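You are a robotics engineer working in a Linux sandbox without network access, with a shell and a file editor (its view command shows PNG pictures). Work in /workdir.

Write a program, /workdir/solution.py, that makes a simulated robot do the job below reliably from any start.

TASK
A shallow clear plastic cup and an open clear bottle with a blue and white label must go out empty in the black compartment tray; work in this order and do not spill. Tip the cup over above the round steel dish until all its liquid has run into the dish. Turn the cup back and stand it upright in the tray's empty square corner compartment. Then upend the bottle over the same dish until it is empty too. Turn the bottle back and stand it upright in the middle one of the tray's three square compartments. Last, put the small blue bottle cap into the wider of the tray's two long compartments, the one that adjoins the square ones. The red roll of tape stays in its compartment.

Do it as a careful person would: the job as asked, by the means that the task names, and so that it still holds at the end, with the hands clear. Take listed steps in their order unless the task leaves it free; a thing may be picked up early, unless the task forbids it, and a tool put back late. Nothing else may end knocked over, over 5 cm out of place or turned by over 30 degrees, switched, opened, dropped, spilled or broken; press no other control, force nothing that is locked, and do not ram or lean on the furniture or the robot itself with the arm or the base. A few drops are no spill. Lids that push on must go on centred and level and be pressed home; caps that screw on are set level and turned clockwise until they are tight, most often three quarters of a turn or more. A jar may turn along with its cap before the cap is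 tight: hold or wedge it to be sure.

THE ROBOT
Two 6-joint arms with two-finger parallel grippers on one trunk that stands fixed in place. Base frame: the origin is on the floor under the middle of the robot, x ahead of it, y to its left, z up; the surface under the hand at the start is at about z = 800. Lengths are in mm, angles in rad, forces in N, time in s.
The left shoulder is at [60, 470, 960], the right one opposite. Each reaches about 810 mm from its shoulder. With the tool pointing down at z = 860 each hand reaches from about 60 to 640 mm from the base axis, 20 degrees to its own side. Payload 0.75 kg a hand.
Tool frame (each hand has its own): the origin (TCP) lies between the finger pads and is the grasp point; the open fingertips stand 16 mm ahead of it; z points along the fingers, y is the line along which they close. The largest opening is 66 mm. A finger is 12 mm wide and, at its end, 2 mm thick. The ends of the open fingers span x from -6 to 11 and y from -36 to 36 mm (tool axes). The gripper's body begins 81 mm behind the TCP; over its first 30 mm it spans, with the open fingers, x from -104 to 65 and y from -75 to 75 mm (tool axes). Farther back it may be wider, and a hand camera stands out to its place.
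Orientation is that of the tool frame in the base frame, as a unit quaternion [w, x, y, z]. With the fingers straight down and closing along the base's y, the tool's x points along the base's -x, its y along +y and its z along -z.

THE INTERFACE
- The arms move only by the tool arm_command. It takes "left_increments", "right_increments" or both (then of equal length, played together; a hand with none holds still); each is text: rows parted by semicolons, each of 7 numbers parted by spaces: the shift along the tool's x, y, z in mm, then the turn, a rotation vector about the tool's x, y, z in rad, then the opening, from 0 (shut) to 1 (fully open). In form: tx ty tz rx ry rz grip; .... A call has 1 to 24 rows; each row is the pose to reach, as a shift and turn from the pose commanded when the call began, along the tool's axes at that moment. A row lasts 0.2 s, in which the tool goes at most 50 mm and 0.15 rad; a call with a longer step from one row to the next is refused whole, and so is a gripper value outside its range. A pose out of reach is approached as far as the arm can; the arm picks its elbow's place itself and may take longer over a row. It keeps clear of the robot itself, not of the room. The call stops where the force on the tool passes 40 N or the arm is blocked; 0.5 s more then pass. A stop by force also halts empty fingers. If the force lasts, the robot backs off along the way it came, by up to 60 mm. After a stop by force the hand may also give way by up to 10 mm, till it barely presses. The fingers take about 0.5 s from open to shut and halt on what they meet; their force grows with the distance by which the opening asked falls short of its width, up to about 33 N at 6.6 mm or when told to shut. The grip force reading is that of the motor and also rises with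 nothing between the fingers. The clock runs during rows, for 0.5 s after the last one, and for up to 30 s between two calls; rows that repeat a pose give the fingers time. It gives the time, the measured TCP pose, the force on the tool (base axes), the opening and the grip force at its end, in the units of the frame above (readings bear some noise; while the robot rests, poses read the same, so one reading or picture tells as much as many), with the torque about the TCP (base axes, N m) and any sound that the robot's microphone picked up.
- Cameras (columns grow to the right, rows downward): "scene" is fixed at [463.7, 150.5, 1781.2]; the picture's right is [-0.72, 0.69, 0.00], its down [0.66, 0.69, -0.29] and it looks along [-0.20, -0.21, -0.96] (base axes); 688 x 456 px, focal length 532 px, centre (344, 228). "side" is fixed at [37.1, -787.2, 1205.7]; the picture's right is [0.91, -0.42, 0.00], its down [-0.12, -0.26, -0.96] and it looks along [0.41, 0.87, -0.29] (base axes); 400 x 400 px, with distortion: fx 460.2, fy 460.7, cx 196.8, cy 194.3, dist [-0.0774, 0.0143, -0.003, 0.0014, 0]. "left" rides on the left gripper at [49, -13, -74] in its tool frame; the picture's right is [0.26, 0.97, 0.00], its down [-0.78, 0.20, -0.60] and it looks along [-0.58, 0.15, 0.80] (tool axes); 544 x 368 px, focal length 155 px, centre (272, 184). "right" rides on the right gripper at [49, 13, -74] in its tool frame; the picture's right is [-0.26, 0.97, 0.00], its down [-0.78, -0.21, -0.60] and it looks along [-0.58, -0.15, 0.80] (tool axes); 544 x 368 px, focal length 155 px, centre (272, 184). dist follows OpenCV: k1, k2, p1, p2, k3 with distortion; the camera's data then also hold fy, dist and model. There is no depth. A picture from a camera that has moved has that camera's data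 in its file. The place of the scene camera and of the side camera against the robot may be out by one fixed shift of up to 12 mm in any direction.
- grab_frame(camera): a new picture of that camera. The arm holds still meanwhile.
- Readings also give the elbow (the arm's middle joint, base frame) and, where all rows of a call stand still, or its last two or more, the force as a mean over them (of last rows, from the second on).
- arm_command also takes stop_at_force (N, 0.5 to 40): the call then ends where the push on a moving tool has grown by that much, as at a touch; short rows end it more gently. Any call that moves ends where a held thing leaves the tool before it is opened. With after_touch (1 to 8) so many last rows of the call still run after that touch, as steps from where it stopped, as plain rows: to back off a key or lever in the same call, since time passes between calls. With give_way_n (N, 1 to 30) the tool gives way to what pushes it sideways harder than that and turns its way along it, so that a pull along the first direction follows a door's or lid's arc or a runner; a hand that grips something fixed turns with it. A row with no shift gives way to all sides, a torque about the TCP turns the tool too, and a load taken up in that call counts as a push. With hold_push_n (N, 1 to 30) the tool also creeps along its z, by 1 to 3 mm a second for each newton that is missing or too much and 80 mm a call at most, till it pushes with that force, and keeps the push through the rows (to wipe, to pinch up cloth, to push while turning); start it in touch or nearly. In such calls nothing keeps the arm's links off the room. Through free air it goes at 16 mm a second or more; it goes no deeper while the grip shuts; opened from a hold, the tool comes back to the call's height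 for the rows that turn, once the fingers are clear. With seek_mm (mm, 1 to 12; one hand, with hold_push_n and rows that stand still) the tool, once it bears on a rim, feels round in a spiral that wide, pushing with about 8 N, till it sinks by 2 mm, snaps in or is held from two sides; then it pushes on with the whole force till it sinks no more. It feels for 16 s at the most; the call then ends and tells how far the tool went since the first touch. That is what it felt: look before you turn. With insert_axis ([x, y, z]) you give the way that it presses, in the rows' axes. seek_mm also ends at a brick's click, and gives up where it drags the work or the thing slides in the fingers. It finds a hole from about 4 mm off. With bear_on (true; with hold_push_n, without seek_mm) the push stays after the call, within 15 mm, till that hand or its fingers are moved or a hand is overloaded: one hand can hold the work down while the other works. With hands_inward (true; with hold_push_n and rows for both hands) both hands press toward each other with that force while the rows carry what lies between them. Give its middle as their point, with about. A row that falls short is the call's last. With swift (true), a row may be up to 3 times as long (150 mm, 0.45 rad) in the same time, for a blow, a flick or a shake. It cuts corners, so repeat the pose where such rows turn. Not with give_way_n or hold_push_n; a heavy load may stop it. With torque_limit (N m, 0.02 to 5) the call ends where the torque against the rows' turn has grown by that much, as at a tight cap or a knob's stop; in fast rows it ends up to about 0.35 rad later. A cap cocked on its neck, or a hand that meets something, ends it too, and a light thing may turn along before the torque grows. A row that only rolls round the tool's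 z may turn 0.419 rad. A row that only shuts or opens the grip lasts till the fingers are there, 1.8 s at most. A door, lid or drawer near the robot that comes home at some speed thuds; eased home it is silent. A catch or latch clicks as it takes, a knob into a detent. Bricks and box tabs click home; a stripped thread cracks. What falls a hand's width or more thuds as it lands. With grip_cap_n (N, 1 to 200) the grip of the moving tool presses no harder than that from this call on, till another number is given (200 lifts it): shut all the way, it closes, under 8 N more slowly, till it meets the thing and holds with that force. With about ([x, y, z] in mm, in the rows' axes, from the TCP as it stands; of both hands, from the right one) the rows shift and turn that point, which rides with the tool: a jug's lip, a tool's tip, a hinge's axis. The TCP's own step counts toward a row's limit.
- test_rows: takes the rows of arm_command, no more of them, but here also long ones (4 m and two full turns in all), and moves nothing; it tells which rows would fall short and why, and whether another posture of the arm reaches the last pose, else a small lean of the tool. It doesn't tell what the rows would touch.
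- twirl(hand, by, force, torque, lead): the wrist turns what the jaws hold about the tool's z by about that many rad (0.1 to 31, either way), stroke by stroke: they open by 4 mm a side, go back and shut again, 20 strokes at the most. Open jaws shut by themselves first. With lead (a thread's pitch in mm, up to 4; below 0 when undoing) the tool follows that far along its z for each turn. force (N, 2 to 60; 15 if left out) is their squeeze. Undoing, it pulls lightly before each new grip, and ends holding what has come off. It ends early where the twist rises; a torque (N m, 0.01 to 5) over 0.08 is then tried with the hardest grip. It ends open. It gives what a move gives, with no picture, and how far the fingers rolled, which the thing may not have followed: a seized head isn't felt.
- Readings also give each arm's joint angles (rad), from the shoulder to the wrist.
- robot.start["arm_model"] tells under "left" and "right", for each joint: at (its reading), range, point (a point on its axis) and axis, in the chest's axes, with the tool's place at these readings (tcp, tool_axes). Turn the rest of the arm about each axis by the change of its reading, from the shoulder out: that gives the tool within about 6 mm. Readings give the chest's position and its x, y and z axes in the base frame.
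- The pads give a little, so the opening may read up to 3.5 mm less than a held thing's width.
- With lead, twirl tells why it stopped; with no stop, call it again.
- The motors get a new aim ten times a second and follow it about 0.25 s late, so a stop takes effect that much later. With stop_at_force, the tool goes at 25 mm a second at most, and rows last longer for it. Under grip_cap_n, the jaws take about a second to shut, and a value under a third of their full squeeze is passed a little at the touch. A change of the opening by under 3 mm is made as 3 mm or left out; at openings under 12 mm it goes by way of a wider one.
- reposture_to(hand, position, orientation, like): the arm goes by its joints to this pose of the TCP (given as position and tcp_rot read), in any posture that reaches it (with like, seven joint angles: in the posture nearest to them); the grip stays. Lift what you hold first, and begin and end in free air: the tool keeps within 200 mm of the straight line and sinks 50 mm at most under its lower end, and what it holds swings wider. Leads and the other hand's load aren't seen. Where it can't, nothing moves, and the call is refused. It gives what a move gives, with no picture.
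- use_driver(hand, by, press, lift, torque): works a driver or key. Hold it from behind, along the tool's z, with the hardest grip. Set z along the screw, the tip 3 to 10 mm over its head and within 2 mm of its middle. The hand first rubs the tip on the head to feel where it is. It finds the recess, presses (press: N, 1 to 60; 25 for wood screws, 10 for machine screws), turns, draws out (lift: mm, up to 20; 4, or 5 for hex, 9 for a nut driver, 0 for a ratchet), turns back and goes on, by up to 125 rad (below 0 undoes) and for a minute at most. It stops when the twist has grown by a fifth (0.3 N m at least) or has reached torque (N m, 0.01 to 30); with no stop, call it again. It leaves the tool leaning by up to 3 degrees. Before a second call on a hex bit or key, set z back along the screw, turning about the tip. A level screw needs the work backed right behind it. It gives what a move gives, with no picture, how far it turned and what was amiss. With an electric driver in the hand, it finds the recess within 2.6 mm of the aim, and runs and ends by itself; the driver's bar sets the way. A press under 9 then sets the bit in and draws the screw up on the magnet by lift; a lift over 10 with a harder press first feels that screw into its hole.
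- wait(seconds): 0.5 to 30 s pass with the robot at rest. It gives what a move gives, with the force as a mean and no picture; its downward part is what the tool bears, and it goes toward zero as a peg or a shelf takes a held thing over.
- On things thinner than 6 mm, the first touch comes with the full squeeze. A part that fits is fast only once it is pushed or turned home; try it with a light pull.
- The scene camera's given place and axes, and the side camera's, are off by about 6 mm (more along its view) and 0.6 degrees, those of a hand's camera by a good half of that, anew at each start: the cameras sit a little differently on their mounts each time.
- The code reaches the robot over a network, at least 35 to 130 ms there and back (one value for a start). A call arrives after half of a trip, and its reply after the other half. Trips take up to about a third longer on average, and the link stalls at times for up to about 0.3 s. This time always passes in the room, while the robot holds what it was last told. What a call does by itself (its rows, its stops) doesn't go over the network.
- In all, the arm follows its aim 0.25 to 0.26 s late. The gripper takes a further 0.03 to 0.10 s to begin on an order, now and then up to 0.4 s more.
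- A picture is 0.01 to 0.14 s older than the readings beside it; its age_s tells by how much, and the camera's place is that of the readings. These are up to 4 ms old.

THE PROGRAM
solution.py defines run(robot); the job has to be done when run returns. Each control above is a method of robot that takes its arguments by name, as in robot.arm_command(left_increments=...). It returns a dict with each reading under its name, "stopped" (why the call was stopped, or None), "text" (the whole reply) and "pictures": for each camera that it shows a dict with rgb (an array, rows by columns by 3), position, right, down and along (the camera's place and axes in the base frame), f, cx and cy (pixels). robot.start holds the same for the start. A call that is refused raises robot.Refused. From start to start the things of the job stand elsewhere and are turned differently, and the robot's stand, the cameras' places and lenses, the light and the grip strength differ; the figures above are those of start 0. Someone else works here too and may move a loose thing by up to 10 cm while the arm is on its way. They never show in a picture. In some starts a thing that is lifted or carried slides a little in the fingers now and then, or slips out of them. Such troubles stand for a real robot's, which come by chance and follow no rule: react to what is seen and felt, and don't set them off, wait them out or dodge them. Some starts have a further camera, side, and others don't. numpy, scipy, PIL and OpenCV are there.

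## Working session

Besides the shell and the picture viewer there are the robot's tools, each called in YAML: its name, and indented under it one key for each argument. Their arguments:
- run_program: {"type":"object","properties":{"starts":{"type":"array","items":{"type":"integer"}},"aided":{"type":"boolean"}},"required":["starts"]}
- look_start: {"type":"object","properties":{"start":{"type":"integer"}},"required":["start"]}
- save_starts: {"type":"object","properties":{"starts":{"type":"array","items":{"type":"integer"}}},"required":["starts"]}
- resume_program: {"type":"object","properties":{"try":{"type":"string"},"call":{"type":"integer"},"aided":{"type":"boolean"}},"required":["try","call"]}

Start 0 reads:
t: 0.0
left_position: [283.3, 62.1, 1080.2]
left_tcp_rot: [-0.003, 0.001, 1.0, 0.005]
left_wrist_force: [-0.2, -0.4, -0.3]
left_ft_torque: [0.02, 0.03, -0.03]
left_finger_gap: 66.0
left_gripper_force: 0.0
left_joint angles: [1.07, 0.415, 0.0, 0.92, 0.002, 1.819, 1.066]
left_elbow: [145.0, 316.1, 1209.8]
right_position: [264.8, -117.6, 1081.2]
right_tcp_rot: [-0.003, -0.001, 1.0, -0.004]
right_wrist_force: [-0.4, 0.0, 0.1]
right_ft_torque: [-0.01, -0.03, 0.0]
right_finger_gap: 66.0
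right_gripper_force: 0.1
right_joint angles: [1.044, 0.178, 0.0, 1.271, 0.002, 1.703, 1.042]
right_elbow: [116.1, -372.9, 1245.0]
chest position: [-0.1, 0.0, 960.0]
chest axes: [[1.0, -0.0002, 0.0], [0.0002, 1.0, 0.0], [0.0, 0.0, 1.0]]
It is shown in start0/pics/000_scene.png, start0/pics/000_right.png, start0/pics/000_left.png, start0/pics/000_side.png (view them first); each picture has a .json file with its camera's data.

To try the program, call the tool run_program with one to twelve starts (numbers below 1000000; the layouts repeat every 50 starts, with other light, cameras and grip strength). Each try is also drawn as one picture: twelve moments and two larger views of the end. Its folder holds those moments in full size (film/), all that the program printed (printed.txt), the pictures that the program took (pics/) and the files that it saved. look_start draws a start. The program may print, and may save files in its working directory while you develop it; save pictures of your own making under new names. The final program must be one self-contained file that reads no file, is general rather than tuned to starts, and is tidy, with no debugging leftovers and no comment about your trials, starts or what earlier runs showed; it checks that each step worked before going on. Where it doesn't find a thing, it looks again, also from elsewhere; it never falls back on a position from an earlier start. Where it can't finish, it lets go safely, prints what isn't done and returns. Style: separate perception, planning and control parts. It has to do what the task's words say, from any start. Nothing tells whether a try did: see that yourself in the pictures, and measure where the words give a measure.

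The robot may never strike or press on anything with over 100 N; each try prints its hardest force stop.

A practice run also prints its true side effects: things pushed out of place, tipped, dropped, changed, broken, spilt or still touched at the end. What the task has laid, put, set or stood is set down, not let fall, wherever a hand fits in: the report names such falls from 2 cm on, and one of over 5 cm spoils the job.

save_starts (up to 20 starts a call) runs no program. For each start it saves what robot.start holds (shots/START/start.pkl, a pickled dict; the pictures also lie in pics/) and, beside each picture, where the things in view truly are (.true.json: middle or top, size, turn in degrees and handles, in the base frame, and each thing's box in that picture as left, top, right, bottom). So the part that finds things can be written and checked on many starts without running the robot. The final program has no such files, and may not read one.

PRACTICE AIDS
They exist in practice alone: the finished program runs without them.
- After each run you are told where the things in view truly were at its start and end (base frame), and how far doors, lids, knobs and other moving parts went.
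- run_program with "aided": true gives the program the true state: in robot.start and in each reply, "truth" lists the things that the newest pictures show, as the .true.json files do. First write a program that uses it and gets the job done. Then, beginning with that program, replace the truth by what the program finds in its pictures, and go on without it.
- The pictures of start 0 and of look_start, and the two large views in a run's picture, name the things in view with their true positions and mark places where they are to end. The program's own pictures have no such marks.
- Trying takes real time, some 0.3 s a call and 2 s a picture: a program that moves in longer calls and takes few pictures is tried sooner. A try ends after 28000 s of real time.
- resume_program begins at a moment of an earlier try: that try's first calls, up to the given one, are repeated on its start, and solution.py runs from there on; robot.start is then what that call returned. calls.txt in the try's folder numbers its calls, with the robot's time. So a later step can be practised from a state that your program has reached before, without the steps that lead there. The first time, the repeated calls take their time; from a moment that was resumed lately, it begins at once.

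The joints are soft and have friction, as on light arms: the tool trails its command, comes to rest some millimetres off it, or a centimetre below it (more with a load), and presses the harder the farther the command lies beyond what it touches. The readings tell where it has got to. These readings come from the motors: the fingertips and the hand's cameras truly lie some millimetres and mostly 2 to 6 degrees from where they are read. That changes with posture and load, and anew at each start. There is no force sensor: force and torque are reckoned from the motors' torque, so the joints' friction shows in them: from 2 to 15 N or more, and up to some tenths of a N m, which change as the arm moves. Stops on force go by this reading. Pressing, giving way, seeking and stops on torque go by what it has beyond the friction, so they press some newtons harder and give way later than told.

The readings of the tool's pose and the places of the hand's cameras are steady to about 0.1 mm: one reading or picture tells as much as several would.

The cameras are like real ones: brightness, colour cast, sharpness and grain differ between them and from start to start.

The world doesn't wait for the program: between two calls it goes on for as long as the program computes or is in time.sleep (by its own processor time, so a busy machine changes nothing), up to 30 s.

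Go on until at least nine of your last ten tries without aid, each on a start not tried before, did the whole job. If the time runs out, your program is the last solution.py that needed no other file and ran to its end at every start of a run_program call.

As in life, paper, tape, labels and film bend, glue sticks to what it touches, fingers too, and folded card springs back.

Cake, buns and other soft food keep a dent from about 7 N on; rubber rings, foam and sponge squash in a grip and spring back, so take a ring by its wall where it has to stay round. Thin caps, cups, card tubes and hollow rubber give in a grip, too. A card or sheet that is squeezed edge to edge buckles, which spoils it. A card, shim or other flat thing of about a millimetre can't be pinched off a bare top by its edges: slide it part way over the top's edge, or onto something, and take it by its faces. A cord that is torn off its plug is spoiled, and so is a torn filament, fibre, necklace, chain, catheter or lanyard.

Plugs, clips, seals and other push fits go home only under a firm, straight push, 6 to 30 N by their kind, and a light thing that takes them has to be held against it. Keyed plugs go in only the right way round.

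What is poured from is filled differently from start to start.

```bash
cd /workdir; ls -laR . | head -50; cat start0/pics/*.json; nproc; free -g; python3 -c "import numpy, scipy, cv2, PIL; print(numpy.__version__, scipy.__version__, cv2.__version__, PIL.__version__)"; python3 --version; pip list 2>/dev/null
```

```text
.:
total 16
drwxr-xr-x  4 agent agent 4096 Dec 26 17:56 .
drwxr-xr-x 22 root  root  4096 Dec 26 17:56 ..
drwxr-xr-x  2 agent agent 4096 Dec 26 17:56 pics
drwxr-xr-x  3 agent agent 4096 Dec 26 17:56 start0

./pics:
total 8
drwxr-xr-x 2 agent agent 4096 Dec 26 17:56 .
drwxr-xr-x 4 agent agent 4096 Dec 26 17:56 ..

./start0:
total 12
drwxr-xr-x 3 agent agent 4096 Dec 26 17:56 .
drwxr-xr-x 4 agent agent 4096 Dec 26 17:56 ..
drwxr-xr-x 2 agent agent 4096 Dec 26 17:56 pics

./start0/pics:
total 1224
drwxr-xr-x 2 agent agent   4096 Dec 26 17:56 .
drwxr-xr-x 3 agent agent   4096 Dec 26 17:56 ..
-rw-r--r-- 1 agent agent    194 Jan  1  1970 000_left.json
-rw-r--r-- 1 agent agent 266321 Jan  1  1970 000_left.png
-rw-r--r-- 1 agent agent    198 Jan  1  1970 000_right.json
-rw-r--r-- 1 agent agent 257943 Jan  1  1970 000_right.png
-rw-r--r-- 1 agent agent    196 Jan  1  1970 000_scene.json
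-rw-r--r-- 1 agent agent 467258 Jan  1  1970 000_scene.png
-rw-r--r-- 1 agent agent    271 Jan  1  1970 000_side.json
-rw-r--r-- 1 agent agent 226992 Jan  1  1970 000_side.png
{"position": [235.4, 48.7, 1153.5], "right": [-0.2547, 0.967, 0.0116], "down": [0.7796, 0.1983, 0.5941], "along": [0.5721, 0.1604, -0.8044], "f": 155.1, "cx": 272.0, "cy": 184.0, "age_s": 0.051}{"position": [216.5, -104.5, 1154.9], "right": [0.2545, 0.967, -0.0116], "down": [0.7798, -0.1981, 0.5938], "along": [0.5719, -0.1602, -0.8045], "f": 155.1, "cx": 272.0, "cy": 184.0, "age_s": 0.023}{"position": [463.7, 150.5, 1781.2], "right": [-0.7232, 0.6907, 0.0], "down": [0.6601, 0.6912, -0.2942], "along": [-0.2032, -0.2128, -0.9557], "f": 531.9, "cx": 344.0, "cy": 228.0, "age_s": 0.037}{"position": [37.1, -787.2, 1205.7], "right": [0.9056, -0.424, 0.0], "down": [-0.1227, -0.262, -0.9572], "along": [0.4059, 0.8669, -0.2893], "f": 460.2, "cx": 196.8, "cy": 194.3, "fy": 460.7, "dist": [-0.0774, 0.0143, -0.003, 0.0014, 0], "model": "radial", "age_s": 0.05}2
               total        used        free      shared  buff/cache   available
Mem:               3           0           3           0           0           3
Swap:              0           0           0
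2.3.5 1.16.1 4.12.0 12.3.0
Python 3.13.15
```

View /workdir/start0/pics/000_scene.png

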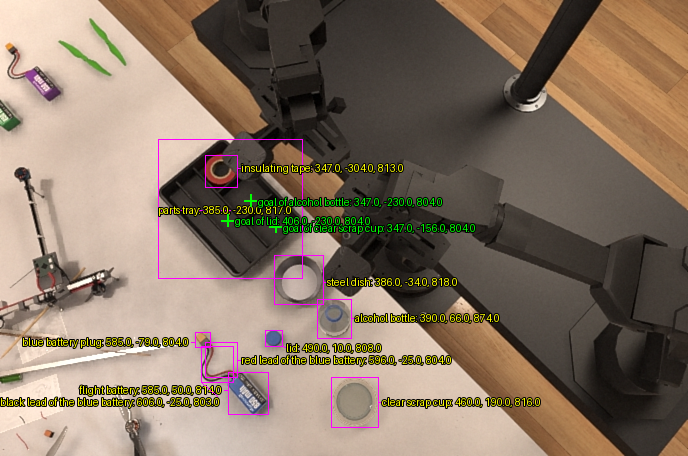

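View /workdir/start0/pics/000_right.png

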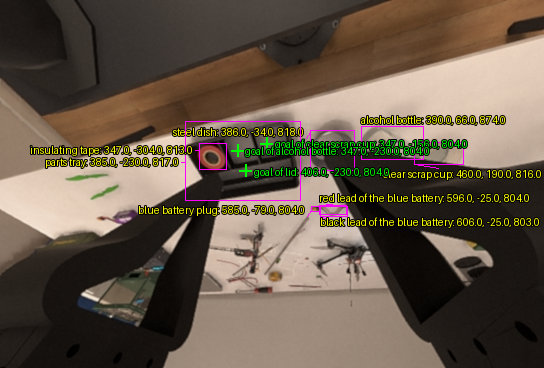

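View /workdir/start0/pics/000_left.png

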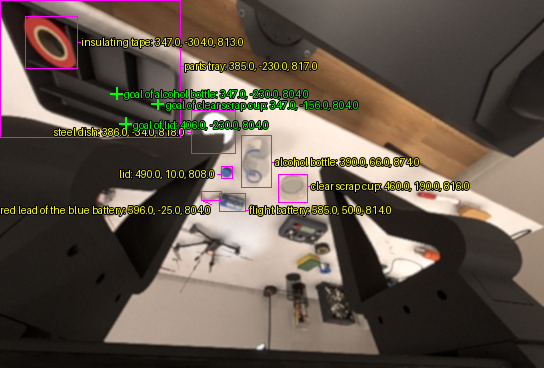

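View /workdir/start0/pics/000_side.png

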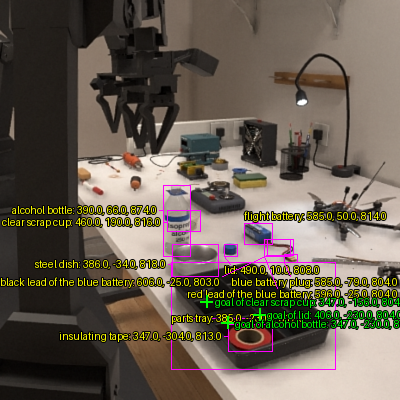

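save_starts:
  starts: [0,1,2,3,4,5,6,7,8,9,10,11,12,13,14,15,16,17,18,19]

```text
shots/0: start.pkl, pics/000_scene.true.json, pics/000_right.true.json, pics/000_left.true.json, pics/000_side.true.json
shots/1: start.pkl, pics/000_scene.true.json, pics/000_right.true.json, pics/000_left.true.json, pics/000_side.true.json
shots/2: start.pkl, pics/000_scene.true.json, pics/000_right.true.json, pics/000_left.true.json, pics/000_side.true.json
shots/3: start.pkl, pics/000_scene.true.json, pics/000_right.true.json, pics/000_left.true.json, pics/000_side.true.json
shots/4: start.pkl, pics/000_scene.true.json, pics/000_right.true.json, pics/000_left.true.json, pics/000_side.true.json
shots/5: start.pkl, pics/000_scene.true.json, pics/000_right.true.json, pics/000_left.true.json, pics/000_side.true.json
shots/6: start.pkl, pics/000_scene.true.json, pics/000_right.true.json, pics/000_left.true.json, pics/000_side.true.json
shots/7: start.pkl, pics/000_scene.true.json, pics/000_right.true.json, pics/000_left.true.json, pics/000_side.true.json
shots/8: start.pkl, pics/000_scene.true.json, pics/000_right.true.json, pics/000_left.true.json, pics/000_side.true.json
shots/9: start.pkl, pics/000_scene.true.json, pics/000_right.true.json, pics/000_left.true.json, pics/000_side.true.json
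shots/10: start.pkl, pics/000_scene.true.json, pics/000_right.true.json, pics/000_left.true.json, pics/000_side.true.json
shots/11: start.pkl, pics/000_scene.true.json, pics/000_right.true.json, pics/000_left.true.json, pics/000_side.true.json
shots/12: start.pkl, pics/000_scene.true.json, pics/000_right.true.json, pics/000_left.true.json, pics/000_side.true.json
shots/13: start.pkl, pics/000_scene.true.json, pics/000_right.true.json, pics/000_left.true.json, pics/000_side.true.json
shots/14: start.pkl, pics/000_scene.true.json, pics/000_right.true.json, pics/000_left.true.json, pics/000_side.true.json
shots/15: start.pkl, pics/000_scene.true.json, pics/000_right.true.json, pics/000_left.true.json, pics/000_side.true.json
shots/16: start.pkl, pics/000_scene.true.json, pics/000_right.true.json, pics/000_left.true.json, pics/000_side.true.json
shots/17: start.pkl, pics/000_scene.true.json, pics/000_right.true.json, pics/000_left.true.json, pics/000_side.true.json
shots/18: start.pkl, pics/000_scene.true.json, pics/000_right.true.json, pics/000_left.true.json, pics/000_side.true.json
shots/19: start.pkl, pics/000_scene.true.json, pics/000_right.true.json, pics/000_left.true.json, pics/000_side.true.json
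```

save_starts:
  starts: [20,21,22,23,24,25,26,27,28,29,30,31,32,33,34,35,36,37,38,39]

```text
shots/20: start.pkl, pics/000_scene.true.json, pics/000_right.true.json, pics/000_left.true.json, pics/000_side.true.json
shots/21: start.pkl, pics/000_scene.true.json, pics/000_right.true.json, pics/000_left.true.json, pics/000_side.true.json
shots/22: start.pkl, pics/000_scene.true.json, pics/000_right.true.json, pics/000_left.true.json, pics/000_side.true.json
shots/23: start.pkl, pics/000_scene.true.json, pics/000_right.true.json, pics/000_left.true.json, pics/000_side.true.json
shots/24: start.pkl, pics/000_scene.true.json, pics/000_right.true.json, pics/000_left.true.json, pics/000_side.true.json
shots/25: start.pkl, pics/000_scene.true.json, pics/000_right.true.json, pics/000_left.true.json, pics/000_side.true.json
shots/26: start.pkl, pics/000_scene.true.json, pics/000_right.true.json, pics/000_left.true.json, pics/000_side.true.json
shots/27: start.pkl, pics/000_scene.true.json, pics/000_right.true.json, pics/000_left.true.json, pics/000_side.true.json
shots/28: start.pkl, pics/000_scene.true.json, pics/000_right.true.json, pics/000_left.true.json, pics/000_side.true.json
shots/29: start.pkl, pics/000_scene.true.json, pics/000_right.true.json, pics/000_left.true.json, pics/000_side.true.json
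shots/30: start.pkl, pics/000_scene.true.json, pics/000_right.true.json, pics/000_left.true.json, pics/000_side.true.json
shots/31: start.pkl, pics/000_scene.true.json, pics/000_right.true.json, pics/000_left.true.json, pics/000_side.true.json
shots/32: start.pkl, pics/000_scene.true.json, pics/000_right.true.json, pics/000_left.true.json, pics/000_side.true.json
shots/33: start.pkl, pics/000_scene.true.json, pics/000_right.true.json, pics/000_left.true.json, pics/000_side.true.json
shots/34: start.pkl, pics/000_scene.true.json, pics/000_right.true.json, pics/000_left.true.json, pics/000_side.true.json
shots/35: start.pkl, pics/000_scene.true.json, pics/000_right.true.json, pics/000_left.true.json, pics/000_side.true.json
shots/36: start.pkl, pics/000_scene.true.json, pics/000_right.true.json, pics/000_left.true.json, pics/000_side.true.json
shots/37: start.pkl, pics/000_scene.true.json, pics/000_right.true.json, pics/000_left.true.json, pics/000_side.true.json
shots/38: start.pkl, pics/000_scene.true.json, pics/000_right.true.json, pics/000_left.true.json, pics/000_side.true.json
shots/39: start.pkl, pics/000_scene.true.json, pics/000_right.true.json, pics/000_left.true.json, pics/000_side.true.json
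```

```bash
cd /workdir; ls shots/0 shots/0/pics; cat shots/0/pics/000_scene.true.json; echo; python3 -c "
import pickle, numpy as np
s=pickle.load(open('shots/0/start.pkl','rb'))
for k,v in s.items():
    if k=='pictures':
        for c,p in v.items(): print(c,{a:(b.shape if hasattr(b,'shape') else b) for a,b in p.items()})
    else: print(k,':',v)
"
```

```text
shots/0:
pics
start.pkl

shots/0/pics:
000_left.json
000_left.png
000_left.true.json
000_right.json
000_right.png
000_right.true.json
000_scene.json
000_scene.png
000_scene.true.json
000_side.json
000_side.png
000_side.true.json
{"time_s": 0.0, "things": [{"name": "clear scrap cup", "centre": [460.0, 190.0, 816.0], "size": [79.0, 77.0, 33.0], "yaw": 163.0, "tilt": 0, "foot_top_z": [800.0, 833.0], "box": [331, 377, 378, 427]}, {"name": "steel dish", "centre": [386.0, -34.0, 818.0], "size": [90.0, 88.0, 36.0], "yaw": -81.0, "tilt": 0, "foot_top_z": [800.0, 836.0], "box": [274, 255, 323, 304]}, {"name": "tray", "top": [347.0, -156.0, 804.0], "size": [64.0, 66.0], "yaw": -90.0}, {"name": "alcohol bottle", "centre": [390.0, 66.0, 874.0], "size": [56.0, 56.0, 148.0], "yaw": 11.0, "tilt": 0, "foot_top_z": [800.0, 948.0], "box": [317, 299, 351, 338]}, {"name": "tray", "top": [347.0, -230.0, 804.0], "size": [64.0, 66.0], "yaw": -90.0}, {"name": "lid", "centre": [490.0, 10.0, 808.0], "size": [28.0, 28.0, 16.0], "yaw": -90.0, "tilt": 0, "foot_top_z": [800.0, 816.0], "box": [265, 330, 282, 346]}, {"name": "tray", "top": [406.0, -230.0, 804.0], "size": [212.0, 32.0], "yaw": -90.0}, {"name": "parts tray", "centre": [385.0, -230.0, 817.0], "size": [240.0, 170.0, 35.0], "yaw": -90.0, "tilt": 0, "foot_top_z": [800.0, 835.0], "box": [158, 139, 302, 278]}, {"name": "insulating tape", "centre": [347.0, -304.0, 813.0], "size": [62.0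, 62.0, 19.0], "yaw": -90.0, "tilt": 0, "foot_top_z": [804.0, 823.0], "box": [205, 155, 237, 187]}, {"name": "flight battery", "centre": [585.0, 50.0, 814.0], "size": [70.0, 33.0, 28.0], "yaw": -90.0, "tilt": 0, "foot_top_z": [800.0, 828.0], "box": [228, 372, 268, 414]}, {"name": "blue battery plug", "centre": [585.0, -79.0, 804.0], "size": [16.0, 8.0, 25.0], "yaw": 0.0, "tilt": 90, "foot_top_z": [800.0, 808.0], "box": [195, 332, 210, 347]}, {"name": "red lead of the blue battery", "centre": [596.0, -25.0, 804.0], "corners": [[615.0, -33.0, 802.0], [614.0, -17.0, 802.0], [581.0, 14.0, 811.0], [581.0, -66.0, 804.0]], "top_z": 811.0, "box": [205, 342, 237, 377]}, {"name": "black lead of the blue battery", "centre": [606.0, -25.0, 803.0], "corners": [[619.0, -40.0, 802.0], [621.0, -13.0, 802.0], [589.0, 14.0, 811.0], [589.0, -66.0, 804.0]], "top_z": 811.0, "box": [201, 346, 233, 382]}]}
stopped : None
text : t: 0.0
left_position: [283.3, 62.1, 1080.2]
left_tcp_rot: [-0.003, 0.001, 1.0, 0.005]
left_wrist_force: [-0.2, -0.4, -0.3]
left_ft_torque: [0.02, 0.03, -0.03]
left_finger_gap: 66.0
left_gripper_force: 0.0
left_joint angles: [1.07, 0.415, 0.0, 0.92, 0.002, 1.819, 1.066]
left_elbow: [145.0, 316.1, 1209.8]
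right_position: [264.8, -117.6, 1081.2]
right_tcp_rot: [-0.003, -0.001, 1.0, -0.004]
right_wrist_force: [-0.4, 0.0, 0.1]
right_ft_torque: [-0.01, -0.03, 0.0]
right_finger_gap: 66.0
right_gripper_force: 0.1
right_joint angles: [1.044, 0.178, 0.0, 1.271, 0.002, 1.703, 1.042]
right_elbow: [116.1, -372.9, 1245.0]
chest position: [-0.1, 0.0, 960.0]
chest axes: [[1.0, -0.0002, 0.0], [0.0002, 1.0, 0.0], [0.0, 0.0, 1.0]]
t : 0.0
left_position : [283.3, 62.1, 1080.2]
left_tcp_rot : [-0.003, 0.001, 1.0, 0.005]
left_wrist_force : [-0.2, -0.4, -0.3]
left_ft_torque : [0.02, 0.03, -0.03]
left_finger_gap : 66.0
left_gripper_force : 0.0
left_joint angles : [1.07, 0.415, 0.0, 0.92, 0.002, 1.819, 1.066]
left_elbow : [145.0, 316.1, 1209.8]
right_position : [264.8, -117.6, 1081.2]
right_tcp_rot : [-0.003, -0.001, 1.0, -0.004]
right_wrist_force : [-0.4, 0.0, 0.1]
right_ft_torque : [-0.01, -0.03, 0.0]
right_finger_gap : 66.0
right_gripper_force : 0.1
right_joint angles : [1.044, 0.178, 0.0, 1.271, 0.002, 1.703, 1.042]
right_elbow : [116.1, -372.9, 1245.0]
chest position : [-0.1, 0.0, 960.0]
chest axes : [[1.0, -0.0002, 0.0], [0.0002, 1.0, 0.0], [0.0, 0.0, 1.0]]
scene {'position': (3,), 'right': (3,), 'down': (3,), 'along': (3,), 'f': 531.9, 'cx': 344.0, 'cy': 228.0, 'age_s': 0.037, 'rgb': (456, 688, 3)}
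right {'position': (3,), 'right': (3,), 'down': (3,), 'along': (3,), 'f': 155.1, 'cx': 272.0, 'cy': 184.0, 'age_s': 0.023, 'rgb': (368, 544, 3)}
left {'position': (3,), 'right': (3,), 'down': (3,), 'along': (3,), 'f': 155.1, 'cx': 272.0, 'cy': 184.0, 'age_s': 0.051, 'rgb': (368, 544, 3)}
side {'position': (3,), 'right': (3,), 'down': (3,), 'along': (3,), 'f': 460.2, 'cx': 196.8, 'cy': 194.3, 'fy': 460.7, 'dist': (5,), 'model': 'radial', 'age_s': 0.05, 'rgb': (400, 400, 3)}
arm_model : {'left': {'at': [1.06919, 0.41626, 0.0, 0.92014, 0.00087, 1.81846, 1.06692], 'range': [[-3.05433, 3.05433], [-1.81514, 1.22173], [0.0, 0.0], [0.03491, 3.10669], [-3.05433, 3.05433], [-1.8326, 2.19911], [-3.05433, 3.05433]], 'point': [[60.0, 470.0, -48.0], [60.0, 470.0, 0.0], [60.0, 470.0, 0.0], [144.5, 315.9, 250.3], [238.0, 145.3, 296.8], [284.8, 60.0, 320.0], [284.0, 61.2, 215.3]], 'axis': [[0.0, 0.0, -1.0], [0.8768, 0.4808, 0.0], [0.0, 0.0, 0.0], [0.8768, 0.4808, 0.0], [-0.4676, 0.8529, -0.2323], [0.8769, 0.4806, -0.0009], [0.0072, -0.0112, 0.9999]], 'slides': [False, False, False, False, False, False, False], 'tcp': [283.4, 62.3, 120.3], 'tool_axes': [[-1.0, 0.0017, 0.0064], [0.0017, 0.9999, 0.0112], [-0.0064, 0.0112, -0.9999]]}, 'right': {'at': [1.04371, 0.1789, 0.0, 1.27095, 0.00175, 1.70379, 1.04179], 'range': [[-3.05433, 3.05433], [-1.81514, 1.22173], [0.0, 0.0], [0.03491, 3.10669], [-3.05433, 3.05433], [-1.8326, 2.19911], [-3.05433, 3.05433]], 'point': [[60.0, -470.0, -48.1], [60.0, -470.0, 0.0], [60.0, -470.0, 0.0], [116.3, -373.2, 284.6], [216.2, -201.6, 308.7], [266.1, -115.8, 320.8], [265.4, -116.8, 216.1]], 'axis': [[0.0, 0.0, 1.0], [-0.8643, 0.5031, 0.0], [0.0, 0.0, 0.0], [-0.8643, 0.5031, 0.0], [0.4994, 0.8579, 0.1206], [-0.8644, 0.5029, 0.0017], [-0.0075, -0.0095, -0.9999]],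 'slides': [False, False, False, False, False, False, False], 'tcp': [264.7, -117.7, 121.1], 'tool_axes': [[-1.0, -0.0013, 0.0067], [-0.0014, 1.0, -0.0095], [-0.0067, -0.0095, -0.9999]]}}
```

```bash
cd /workdir; mkdir -p dev; cat > dev/tab.py <<'E'
import pickle, json, numpy as np, glob, os
for i in range(50):
    if not os.path.exists(f'shots/{i}'): continue
    s=pickle.load(open(f'shots/{i}/start.pkl','rb'))
    T={}
    for f in glob.glob(f'shots/{i}/pics/*.true.json'):
        for t in json.load(open(f))['things']:
            if t['name']!='tray': T[t['name']]=t
    def c(n):
        t=T.get(n)
        return 'None' if t is None else '%4d %4d (%s) y%4d'%(t['centre'][0],t['centre'][1],'x'.join('%d'%v for v in t['size']),t['yaw'])
    print(i,'cup',c('clear scrap cup'),'| dish',c('steel dish'),'| bot',c('alcohol bottle'),'| lid',c('lid'),'| tray',c('parts tray'), '| z',T['parts tray']['foot_top_z'], list(s['pictures']).count('side'))
print()
for i in range(50):
    if not os.path.exists(f'shots/{i}'): continue
    s=pickle.load(open(f'shots/{i}/start.pkl','rb'))
    p=s['pictures']['scene']
    print(i,s['left_position'],s['right_position'],s['chest position'],p['position'],p['along'],p['f'],s['arm_model']['left']['point'][1])
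E
python3 dev/tab.py
```

```text
0 cup  460  190 (79x77x33) y 163 | dish  386  -34 (90x88x36) y -81 | bot  390   66 (56x56x148) y  11 | lid  490   10 (28x28x16) y -90 | tray  385 -230 (240x170x35) y -90 | z [800.0, 835.0] 1
1 cup  274  277 (79x77x33) y 163 | dish  281   27 (90x88x36) y  59 | bot  458  152 (56x56x148) y-136 | lid  440   10 (28x28x16) y -90 | tray  335 -230 (240x170x35) y -90 | z [800.0, 835.0] 1
2 cup  307  145 (79x77x33) y-168 | dish  363   32 (90x88x36) y -90 | bot  437  159 (56x56x148) y-178 | lid  440   10 (28x28x16) y -90 | tray  335 -230 (240x170x35) y -90 | z [800.0, 835.0] 1
3 cup  356  360 (79x77x33) y   4 | dish  329  136 (90x88x36) y 159 | bot  516  207 (56x56x148) y 139 | lid  490  110 (28x28x16) y -90 | tray  385 -130 (240x170x35) y -90 | z [800.0, 835.0] 1
4 cup  361  222 (79x77x33) y  85 | dish  289   87 (90x88x36) y  75 | bot  476  173 (56x56x148) y-176 | lid  440  110 (28x28x16) y -90 | tray  335 -130 (240x170x35) y -90 | z [800.0, 835.0] 1
5 cup  345  298 (79x77x33) y -19 | dish  355  -50 (90x88x36) y -90 | bot  258   16 (56x56x148) y 148 | lid  440   10 (28x28x16) y -90 | tray  335 -230 (240x170x35) y -90 | z [800.0, 835.0] 1
6 cup  389  390 (79x77x33) y 131 | dish  355   50 (90x88x36) y -90 | bot  366  149 (56x56x148) y  28 | lid  440  110 (28x28x16) y -90 | tray  335 -130 (240x170x35) y -90 | z [800.0, 835.0] 1
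7 cup  409  234 (79x77x33) y -34 | dish  361   10 (90x88x36) y  10 | bot  473  121 (56x56x148) y-177 | lid  490   60 (28x28x16) y -90 | tray  385 -180 (240x170x35) y -90 | z [800.0, 835.0] 1
8 cup  330  266 (79x77x33) y -23 | dish  339   56 (90x88x36) y 139 | bot  463  181 (56x56x148) y-155 | lid  490   60 (28x28x16) y -90 | tray  385 -180 (240x170x35) y -90 | z [800.0, 835.0] 1
9 cup  406  191 (79x77x33) y -38 | dish  355  -50 (90x88x36) y -90 | bot  304   56 (56x56x148) y -94 | lid  440   10 (28x28x16) y -90 | tray  335 -230 (240x170x35) y -90 | z [800.0, 835.0] 1
10 cup  426  208 (79x77x33) y  73 | dish  336  -44 (90x88x36) y  -4 | bot  294  150 (56x56x148) y  83 | lid  440   10 (28x28x16) y -90 | tray  335 -230 (240x170x35) y -90 | z [800.0, 835.0] 1
11 cup  436  299 (79x77x33) y-112 | dish  344   47 (90x88x36) y 174 | bot  488  198 (56x56x148) y  74 | lid  490   60 (28x28x16) y -90 | tray  385 -180 (240x170x35) y -90 | z [800.0, 835.0] 1
12 cup  341  310 (79x77x33) y -87 | dish  292  110 (90x88x36) y -81 | bot  456  281 (56x56x148) y  26 | lid  440  110 (28x28x16) y -90 | tray  335 -130 (240x170x35) y -90 | z [800.0, 835.0] 1
13 cup  284  247 (79x77x33) y 104 | dish  309  -48 (90x88x36) y  -1 | bot  280   61 (56x56x148) y-144 | lid  440   10 (28x28x16) y -90 | tray  335 -230 (240x170x35) y -90 | z [800.0, 835.0] 1
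14 cup  277  292 (79x77x33) y 147 | dish  278   23 (90x88x36) y-168 | bot  416  130 (56x56x148) y   5 | lid  440   60 (28x28x16) y -90 | tray  335 -180 (240x170x35) y -90 | z [800.0, 835.0] 1
15 cup  290  275 (79x77x33) y  86 | dish  285   25 (90x88x36) y  71 | bot  408  155 (56x56x148) y-175 | lid  440   60 (28x28x16) y -90 | tray  335 -180 (240x170x35) y -90 | z [800.0, 835.0] 1
16 cup  333  325 (79x77x33) y  64 | dish  326  145 (90x88x36) y -53 | bot  461  208 (56x56x148) y -69 | lid  490  110 (28x28x16) y -90 | tray  385 -130 (240x170x35) y -90 | z [800.0, 835.0] 1
17 cup  291  257 (79x77x33) y  24 | dish  358   68 (90x88x36) y 104 | bot  465  279 (56x56x148) y  71 | lid  440  110 (28x28x16) y -90 | tray  335 -130 (240x170x35) y -90 | z [800.0, 835.0] 1
18 cup  302  283 (79x77x33) y -43 | dish  296   36 (90x88x36) y -84 | bot  326  144 (56x56x148) y  51 | lid  440   60 (28x28x16) y -90 | tray  335 -180 (240x170x35) y -90 | z [800.0, 835.0] 1
19 cup  283  216 (79x77x33) y  59 | dish  300   61 (90x88x36) y   3 | bot  428  167 (56x56x148) y -35 | lid  440   60 (28x28x16) y -90 | tray  335 -180 (240x170x35) y -90 | z [800.0, 835.0] 1
20 cup  448  219 (79x77x33) y 131 | dish  331   22 (90x88x36) y 115 | bot  497  111 (56x56x148) y-154 | lid  490   10 (28x28x16) y -90 | tray  385 -230 (240x170x35) y -90 | z [800.0, 835.0] 1
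21 cup  339  211 (79x77x33) y 164 | dish  329   25 (90x88x36) y  24 | bot  446  213 (56x56x148) y  26 | lid  490   60 (28x28x16) y -90 | tray  385 -180 (240x170x35) y -90 | z [800.0, 835.0] 1
22 cup  364  222 (79x77x33) y  44 | dish  355    0 (90x88x36) y -90 | bot  304   93 (56x56x148) y  90 | lid  440   60 (28x28x16) y -90 | tray  335 -180 (240x170x35) y -90 | z [800.0, 835.0] 1
23 cup  366  353 (79x77x33) y -55 | dish  326  124 (90x88x36) y-124 | bot  501  269 (56x56x148) y -43 | lid  490  110 (28x28x16) y -90 | tray  385 -130 (240x170x35) y -90 | z [800.0, 835.0] 1
24 cup  301  346 (79x77x33) y  37 | dish  269   67 (90x88x36) y -12 | bot  366  138 (56x56x148) y -82 | lid  440  110 (28x28x16) y -90 | tray  335 -130 (240x170x35) y -90 | z [800.0, 835.0] 1
25 cup  300  167 (79x77x33) y  77 | dish  341   15 (90x88x36) y 102 | bot  446  214 (56x56x148) y 132 | lid  440   60 (28x28x16) y -90 | tray  335 -180 (240x170x35) y -90 | z [800.0, 835.0] 1
26 cup  332  170 (79x77x33) y -71 | dish  335  -22 (90x88x36) y -97 | bot  447  121 (56x56x148) y 168 | lid  440   10 (28x28x16) y -90 | tray  335 -230 (240x170x35) y -90 | z [800.0, 835.0] 1
27 cup  308  215 (79x77x33) y -33 | dish  345   67 (90x88x36) y-173 | bot  469  271 (56x56x148) y   2 | lid  440  110 (28x28x16) y -90 | tray  335 -130 (240x170x35) y -90 | z [800.0, 835.0] 1
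28 cup  305  263 (79x77x33) y 131 | dish  345  -41 (90x88x36) y 174 | bot  311   60 (56x56x148) y -22 | lid  440   10 (28x28x16) y -90 | tray  335 -230 (240x170x35) y -90 | z [800.0, 835.0] 1
29 cup  268  372 (79x77x33) y -63 | dish  341   71 (90x88x36) y  82 | bot  387  259 (56x56x148) y  25 | lid  440  110 (28x28x16) y -90 | tray  335 -130 (240x170x35) y -90 | z [800.0, 835.0] 1
30 cup  323  216 (79x77x33) y-142 | dish  356   -8 (90x88x36) y-144 | bot  458  138 (56x56x148) y 108 | lid  490   10 (28x28x16) y -90 | tray  385 -230 (240x170x35) y -90 | z [800.0, 835.0] 1
31 cup  350  371 (79x77x33) y -66 | dish  325   91 (90x88x36) y  26 | bot  442   46 (56x56x148) y  89 | lid  440  110 (28x28x16) y -90 | tray  335 -130 (240x170x35) y -90 | z [800.0, 835.0] 1
32 cup  323  331 (79x77x33) y  49 | dish  300   39 (90x88x36) y -74 | bot  424  176 (56x56x148) y-138 | lid  440   60 (28x28x16) y -90 | tray  335 -180 (240x170x35) y -90 | z [800.0, 835.0] 1
33 cup  439  232 (79x77x33) y-137 | dish  305   63 (90x88x36) y   3 | bot  301  170 (56x56x148) y  90 | lid  440  110 (28x28x16) y -90 | tray  335 -130 (240x170x35) y -90 | z [800.0, 835.0] 1
34 cup  274  112 (79x77x33) y-175 | dish  356    4 (90x88x36) y  11 | bot  455  144 (56x56x148) y  55 | lid  440   60 (28x28x16) y -90 | tray  335 -180 (240x170x35) y -90 | z [800.0, 835.0] 1
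35 cup  414  311 (79x77x33) y -63 | dish  355   50 (90x88x36) y -90 | bot  286  161 (56x56x148) y-171 | lid  440  110 (28x28x16) y -90 | tray  335 -130 (240x170x35) y -90 | z [800.0, 835.0] 1
36 cup  388  274 (79x77x33) y  34 | dish  409  -25 (90x88x36) y 179 | bot  459  150 (56x56x148) y 124 | lid  490   10 (28x28x16) y -90 | tray  385 -230 (240x170x35) y -90 | z [800.0, 835.0] 1
37 cup  435  241 (79x77x33) y  97 | dish  355    0 (90x88x36) y -90 | bot  348  111 (56x56x148) y -18 | lid  440   60 (28x28x16) y -90 | tray  335 -180 (240x170x35) y -90 | z [800.0, 835.0] 1
38 cup  360  328 (79x77x33) y  57 | dish  304    8 (90x88x36) y -89 | bot  469  171 (56x56x148) y -82 | lid  440   60 (28x28x16) y -90 | tray  335 -180 (240x170x35) y -90 | z [800.0, 835.0] 1
39 cup  281  253 (79x77x33) y -29 | dish  275  -21 (90x88x36) y 166 | bot  438  111 (56x56x148) y  65 | lid  440   10 (28x28x16) y -90 | tray  335 -230 (240x170x35) y -90 | z [800.0, 835.0] 1

0 [283.3, 62.1, 1080.2] [264.8, -117.6, 1081.2] [-0.1, 0.0, 960.0] [ 463.7  150.5 1781.2] [-0.2032 -0.2128 -0.9557] 531.9 [60.0, 470.0, 0.0]
1 [269.2, 108.9, 1080.7] [263.1, -121.6, 1128.3] [-0.1, -0.0, 960.0] [ 379.1   56.7 2197.5] [-0.1182 -0.0296 -0.9925] 626.4 [60.0, 470.0, 0.0]
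2 [278.0, 82.4, 1080.1] [311.5, -169.0, 1125.8] [0.0, 0.2, 960.0] [ 518.8   81.  1743. ] [-0.3436 -0.1118 -0.9325] 553.2 [60.0, 470.0, 0.0]
3 [307.0, 176.6, 1113.2] [287.0, -42.8, 1080.6] [-0.1, 0.2, 960.0] [ 499.9  152.9 1819.8] [-0.2447 -0.0815 -0.9662] 550.3 [60.0, 470.0, 0.0]
4 [345.9, 236.1, 1082.1] [283.1, -62.4, 1079.8] [-0.0, -0.0, 960.0] [ 584.9  147.  2087. ] [-0.2809 -0.1184 -0.9524] 626.4 [60.0, 470.0, 0.0]
5 [282.6, 66.0, 1079.6] [349.4, -230.2, 1081.6] [-0.0, 0.1, 960.1] [   5.7 -254.2 1800.3] [ 0.266   0.3251 -0.9075] 544.0 [60.0, 470.0, 0.0]
6 [349.0, 231.7, 1081.6] [287.6, -36.3, 1079.6] [-0.1, 0.0, 959.9] [-219.3    7.4 2114.7] [ 0.3925  0.0701 -0.9171] 626.4 [60.0, 470.0, 0.0]
7 [261.7, 125.4, 1081.4] [267.8, -111.6, 1110.6] [-0.3, -0.1, 960.0] [ 495.8  117.3 1791.1] [-0.2695 -0.137  -0.9532] 587.6 [60.0, 470.0, 0.0]
8 [260.8, 127.5, 1104.9] [283.5, -62.2, 1100.6] [0.1, 0.2, 960.1] [ 401.    62.3 2181.5] [-0.1097 -0.0349 -0.9934] 626.4 [60.0, 470.0, 0.0]
9 [279.0, 80.5, 1080.5] [305.6, -179.3, 1081.3] [-0.0, 0.0, 960.3] [ 322.1   23.  1819.4] [-0.0749 -0.0586 -0.9955] 507.0 [60.0, 470.0, 0.0]
10 [262.8, 122.3, 1081.7] [265.3, -117.4, 1081.4] [0.1, -0.1, 960.0] [ 347.   241.8 1773.1] [-0.1547 -0.2738 -0.9493] 506.9 [60.0, 470.0, 0.0]
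11 [297.2, 193.2, 1110.8] [274.8, -94.3, 1112.4] [-0.0, 0.0, 960.1] [ 439.3  151.6 1826.3] [-0.1279 -0.1936 -0.9727] 435.8 [60.0, 470.0, 0.0]
12 [282.1, 214.9, 1150.2] [290.1, -11.5, 1078.8] [-0.1, 0.1, 960.0] [ 500.5  253.  2132.9] [-0.1895 -0.1955 -0.9622] 626.4 [60.0, 470.0, 0.0]
13 [270.7, 103.4, 1081.3] [307.6, -175.8, 1081.9] [0.1, -0.0, 960.1] [ -22.   -61.  1803.9] [ 0.2358  0.0959 -0.9671] 626.4 [60.0, 470.0, 0.0]
14 [266.2, 115.9, 1081.2] [269.9, -105.8, 1080.9] [-0.0, 0.0, 960.1] [ 604.2   87.9 2140.6] [-0.3185 -0.0536 -0.9464] 626.4 [60.0, 470.0, 0.0]
15 [266.7, 114.7, 1081.7] [269.0, -108.5, 1080.8] [0.1, -0.1, 960.2] [ 378.4  132.8 1817.4] [-0.2137 -0.1318 -0.968 ] 586.5 [60.0, 470.0, 0.0]
16 [277.1, 221.4, 1133.4] [283.1, -63.2, 1102.3] [-0.0, 0.0, 960.0] [ 446.5  135.8 2179.5] [-0.1539 -0.0665 -0.9859] 626.4 [60.0, 470.0, 0.0]
17 [331.2, 256.2, 1082.5] [287.2, -41.3, 1079.4] [-0.1, 0.0, 960.1] [ 511.1  174.8 2124.6] [-0.2138 -0.1118 -0.9705] 626.4 [60.0, 470.0, 0.0]
18 [264.0, 119.9, 1123.6] [268.0, -112.1, 1080.4] [0.0, 0.0, 959.9] [ 490.5  220.4 2152. ] [-0.2434 -0.1636 -0.956 ] 626.4 [60.0, 470.0, 0.0]
19 [266.0, 116.2, 1081.2] [266.4, -113.6, 1080.9] [0.1, 0.0, 960.1] [ 434.9  159.4 1777. ] [-0.2604 -0.1794 -0.9487] 541.2 [60.0, 470.0, 0.0]
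20 [267.0, 114.6, 1081.4] [303.0, -183.1, 1112.4] [0.2, -0.1, 959.9] [ 538.   172.8 1775.7] [-0.2965 -0.2102 -0.9316] 532.4 [60.0, 470.0, 0.0]
21 [262.0, 125.3, 1081.7] [283.0, -65.5, 1079.8] [0.1, -0.0, 960.0] [ 363.7  171.  2148.6] [-0.0899 -0.1347 -0.9868] 626.4 [60.0, 470.0, 0.0]
22 [263.1, 123.0, 1114.1] [264.9, -118.4, 1081.3] [0.0, -0.1, 960.0] [ 325.1  211.6 1786.5] [-0.1128 -0.2379 -0.9647] 545.1 [60.0, 470.0, 0.0]
23 [326.3, 261.9, 1082.0] [280.8, -72.2, 1107.8] [-0.0, 0.1, 960.0] [ 494.9  257.  1808.9] [-0.2159 -0.2491 -0.9441] 501.9 [60.0, 470.0, 0.0]
24 [332.1, 254.1, 1082.0] [278.4, -79.9, 1080.0] [-0.1, 0.1, 960.0] [ 405.2  394.8 2147.8] [-0.1665 -0.2591 -0.9514] 626.4 [60.0, 470.0, 0.0]
25 [304.8, 181.3, 1105.3] [267.4, -112.8, 1081.2] [-0.1, -0.0, 960.2] [ 324.5  -81.8 1800.8] [-0.0789  0.1094 -0.9909] 547.4 [60.0, 470.0, 0.0]
26 [271.3, 102.1, 1081.1] [266.7, -111.7, 1081.1] [0.1, -0.0, 960.1] [ 387.5    6.6 2154. ] [-0.123  -0.0347 -0.9918] 626.4 [60.0, 470.0, 0.0]
27 [327.3, 260.7, 1105.0] [288.3, -31.0, 1080.6] [-0.0, -0.1, 960.0] [ 449.2 -155.3 2122.7] [-0.1459  0.1632 -0.9757] 626.4 [60.0, 470.0, 0.0]
28 [284.2, 58.6, 1079.8] [259.8, -129.1, 1081.9] [-0.1, 0.2, 960.2] [ 357.   -65.  2198.8] [-0.1162  0.0651 -0.9911] 626.4 [60.0, 470.0, 0.0]
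29 [294.2, 198.0, 1108.6] [282.3, -66.0, 1079.7] [-0.1, 0.1, 959.9] [ 463.   296.2 1805.7] [-0.3056 -0.2478 -0.9193] 568.7 [60.0, 470.0, 0.0]
30 [260.1, 128.3, 1080.9] [272.4, -98.3, 1080.6] [-0.1, 0.1, 960.1] [ 506.6   94.8 1800.5] [-0.2229 -0.1556 -0.9623] 626.4 [60.0, 470.0, 0.0]
31 [257.3, 135.2, 1131.8] [270.1, -104.6, 1080.7] [0.1, -0.1, 960.2] [ 370.4  117.  1846.7] [-0.1501 -0.0036 -0.9887] 626.4 [60.0, 470.0, 0.0]
32 [263.0, 123.7, 1081.0] [282.9, -65.3, 1080.2] [0.0, 0.0, 960.0] [ 512.4  205.4 2172.5] [-0.2273 -0.1647 -0.9598] 626.4 [60.0, 470.0, 0.0]
33 [300.7, 187.7, 1081.7] [286.2, -48.0, 1080.2] [0.0, -0.0, 960.1] [ 439.3 -124.7 1764.9] [-0.2147  0.1866 -0.9587] 575.2 [60.0, 470.0, 0.0]
34 [269.1, 109.4, 1124.7] [263.5, -121.8, 1081.6] [0.1, 0.0, 960.0] [ 425.8   58.8 1755.8] [-0.2214 -0.097  -0.9703] 521.2 [60.0, 470.0, 0.0]
35 [305.2, 180.5, 1081.3] [286.8, -43.2, 1079.8] [0.0, -0.1, 960.1] [ 409.9 -110.7 1798.4] [-0.169   0.1725 -0.9704] 583.9 [60.0, 470.0, 0.0]
36 [277.7, 83.7, 1080.7] [266.7, -113.8, 1121.8] [-0.1, -0.0, 960.0] [ 526.3   61.3 2185.7] [-0.2027 -0.0772 -0.9762] 626.4 [60.0, 470.0, 0.0]
37 [264.8, 118.9, 1081.3] [267.8, -112.0, 1080.9] [0.1, -0.1, 959.8] [ 372.7 -296.5 1754.1] [-0.1405  0.3178 -0.9377] 518.3 [60.0, 470.0, 0.0]
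38 [302.7, 184.0, 1081.3] [282.4, -67.2, 1080.2] [-0.1, -0.0, 960.0] [ 732.8   92.3 2111.4] [-0.3992 -0.0346 -0.9162] 626.4 [60.0, 470.0, 0.0]
39 [275.8, 91.1, 1080.5] [302.4, -184.6, 1082.3] [-0.1, -0.0, 960.1] [ 508.3  107.9 1799.7] [-0.3305 -0.1166 -0.9366] 584.6 [60.0, 470.0, 0.0]
```

```bash
cd /workdir; cat > dev/mont.py <<'E'
import pickle, sys, numpy as np, cv2
cam=sys.argv[1]; ids=[int(a) for a in sys.argv[3:]]
ims=[]
for i in ids:
    s=pickle.load(open(f'shots/{i}/start.pkl','rb'))
    im=s['pictures'][cam]['rgb'].copy()
    cv2.putText(im,str(i),(5,20),0,0.7,(255,0,0),2)
    ims.append(im)
n=3 if len(ims)>4 else 2
while len(ims)%n: ims.append(ims[0]*0)
M=np.vstack([np.hstack(ims[j:j+n]) for j in range(0,len(ims),n)])
cv2.imwrite(sys.argv[2],M[...,::-1])
E
python3 dev/mont.py scene dev/m1.png 0 1 2 3 4 5 6 7 8
```

```text
(no output)
```

View /workdir/dev/m1.png

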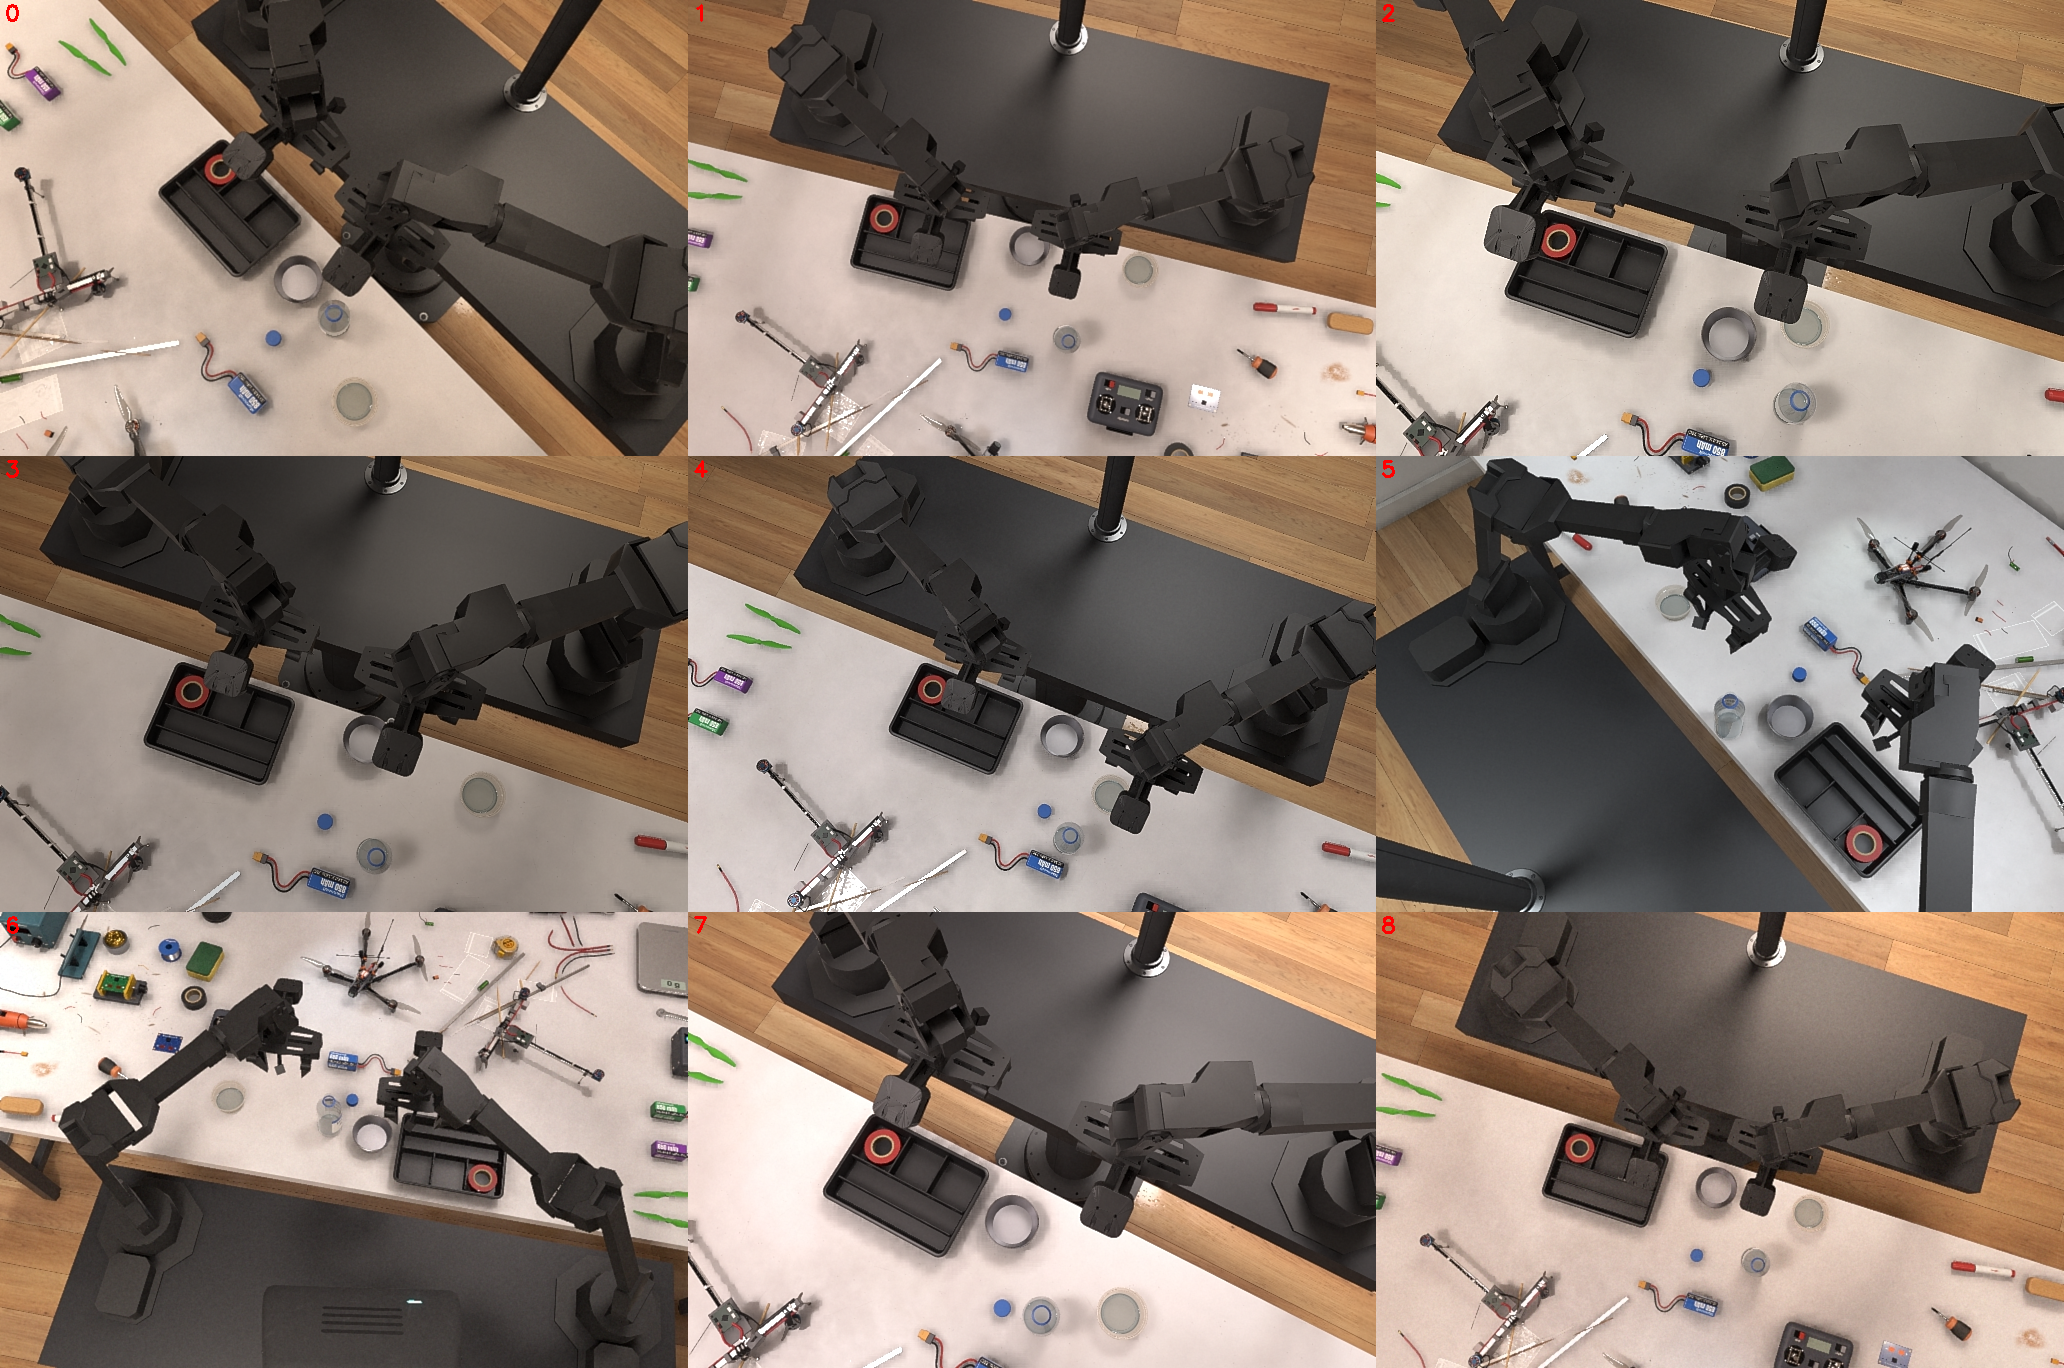

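```bash
cd /workdir; cat > dev/crop.py <<'E'
import pickle, sys, numpy as np, cv2, json
cam=sys.argv[1]; name=sys.argv[2]; out=sys.argv[3]; half=int(sys.argv[4]); z=int(sys.argv[5]); ids=[int(a) for a in sys.argv[6:]]
ims=[]
for i in ids:
    s=pickle.load(open(f'shots/{i}/start.pkl','rb'))
    im=s['pictures'][cam]['rgb']
    T=[t for t in json.load(open(f'shots/{i}/pics/000_{cam}.true.json'))['things'] if t['name']==name and 'box' in t]
    if not T: continue
    b=T[0]['box']; cx=(b[0]+b[2])//2; cy=(b[1]+b[3])//2
    P=cv2.copyMakeBorder(im,200,200,200,200,0)
    c=P[cy+200-half:cy+200+half,cx+200-half:cx+200+half]
    c=cv2.resize(c,None,fx=z,fy=z,interpolation=cv2.INTER_CUBIC)
    cv2.putText(c,str(i),(5,20),0,0.7,(255,0,0),2)
    ims.append(c)
n=max(1,1600//(2*half*z))
while len(ims)%n: ims.append(ims[0]*0)
M=np.vstack([np.hstack(ims[j:j+n]) for j in range(0,len(ims),n)])
cv2.imwrite(out,M[...,::-1])
E
python3 dev/crop.py side "clear scrap cup" dev/m1.png 40 5 0 1 2 3 4 5 6 7 8 9 10 11 12 13;python3 dev/crop.py scene "clear scrap cup" dev/m2.png 40 5 0 1 2 3 4 5 6 7 8 9 10 11;  python3 dev/mont.py side dev/m3.png 0 1 2 3 4 5 6 7 8
```

```text
(no output)
```

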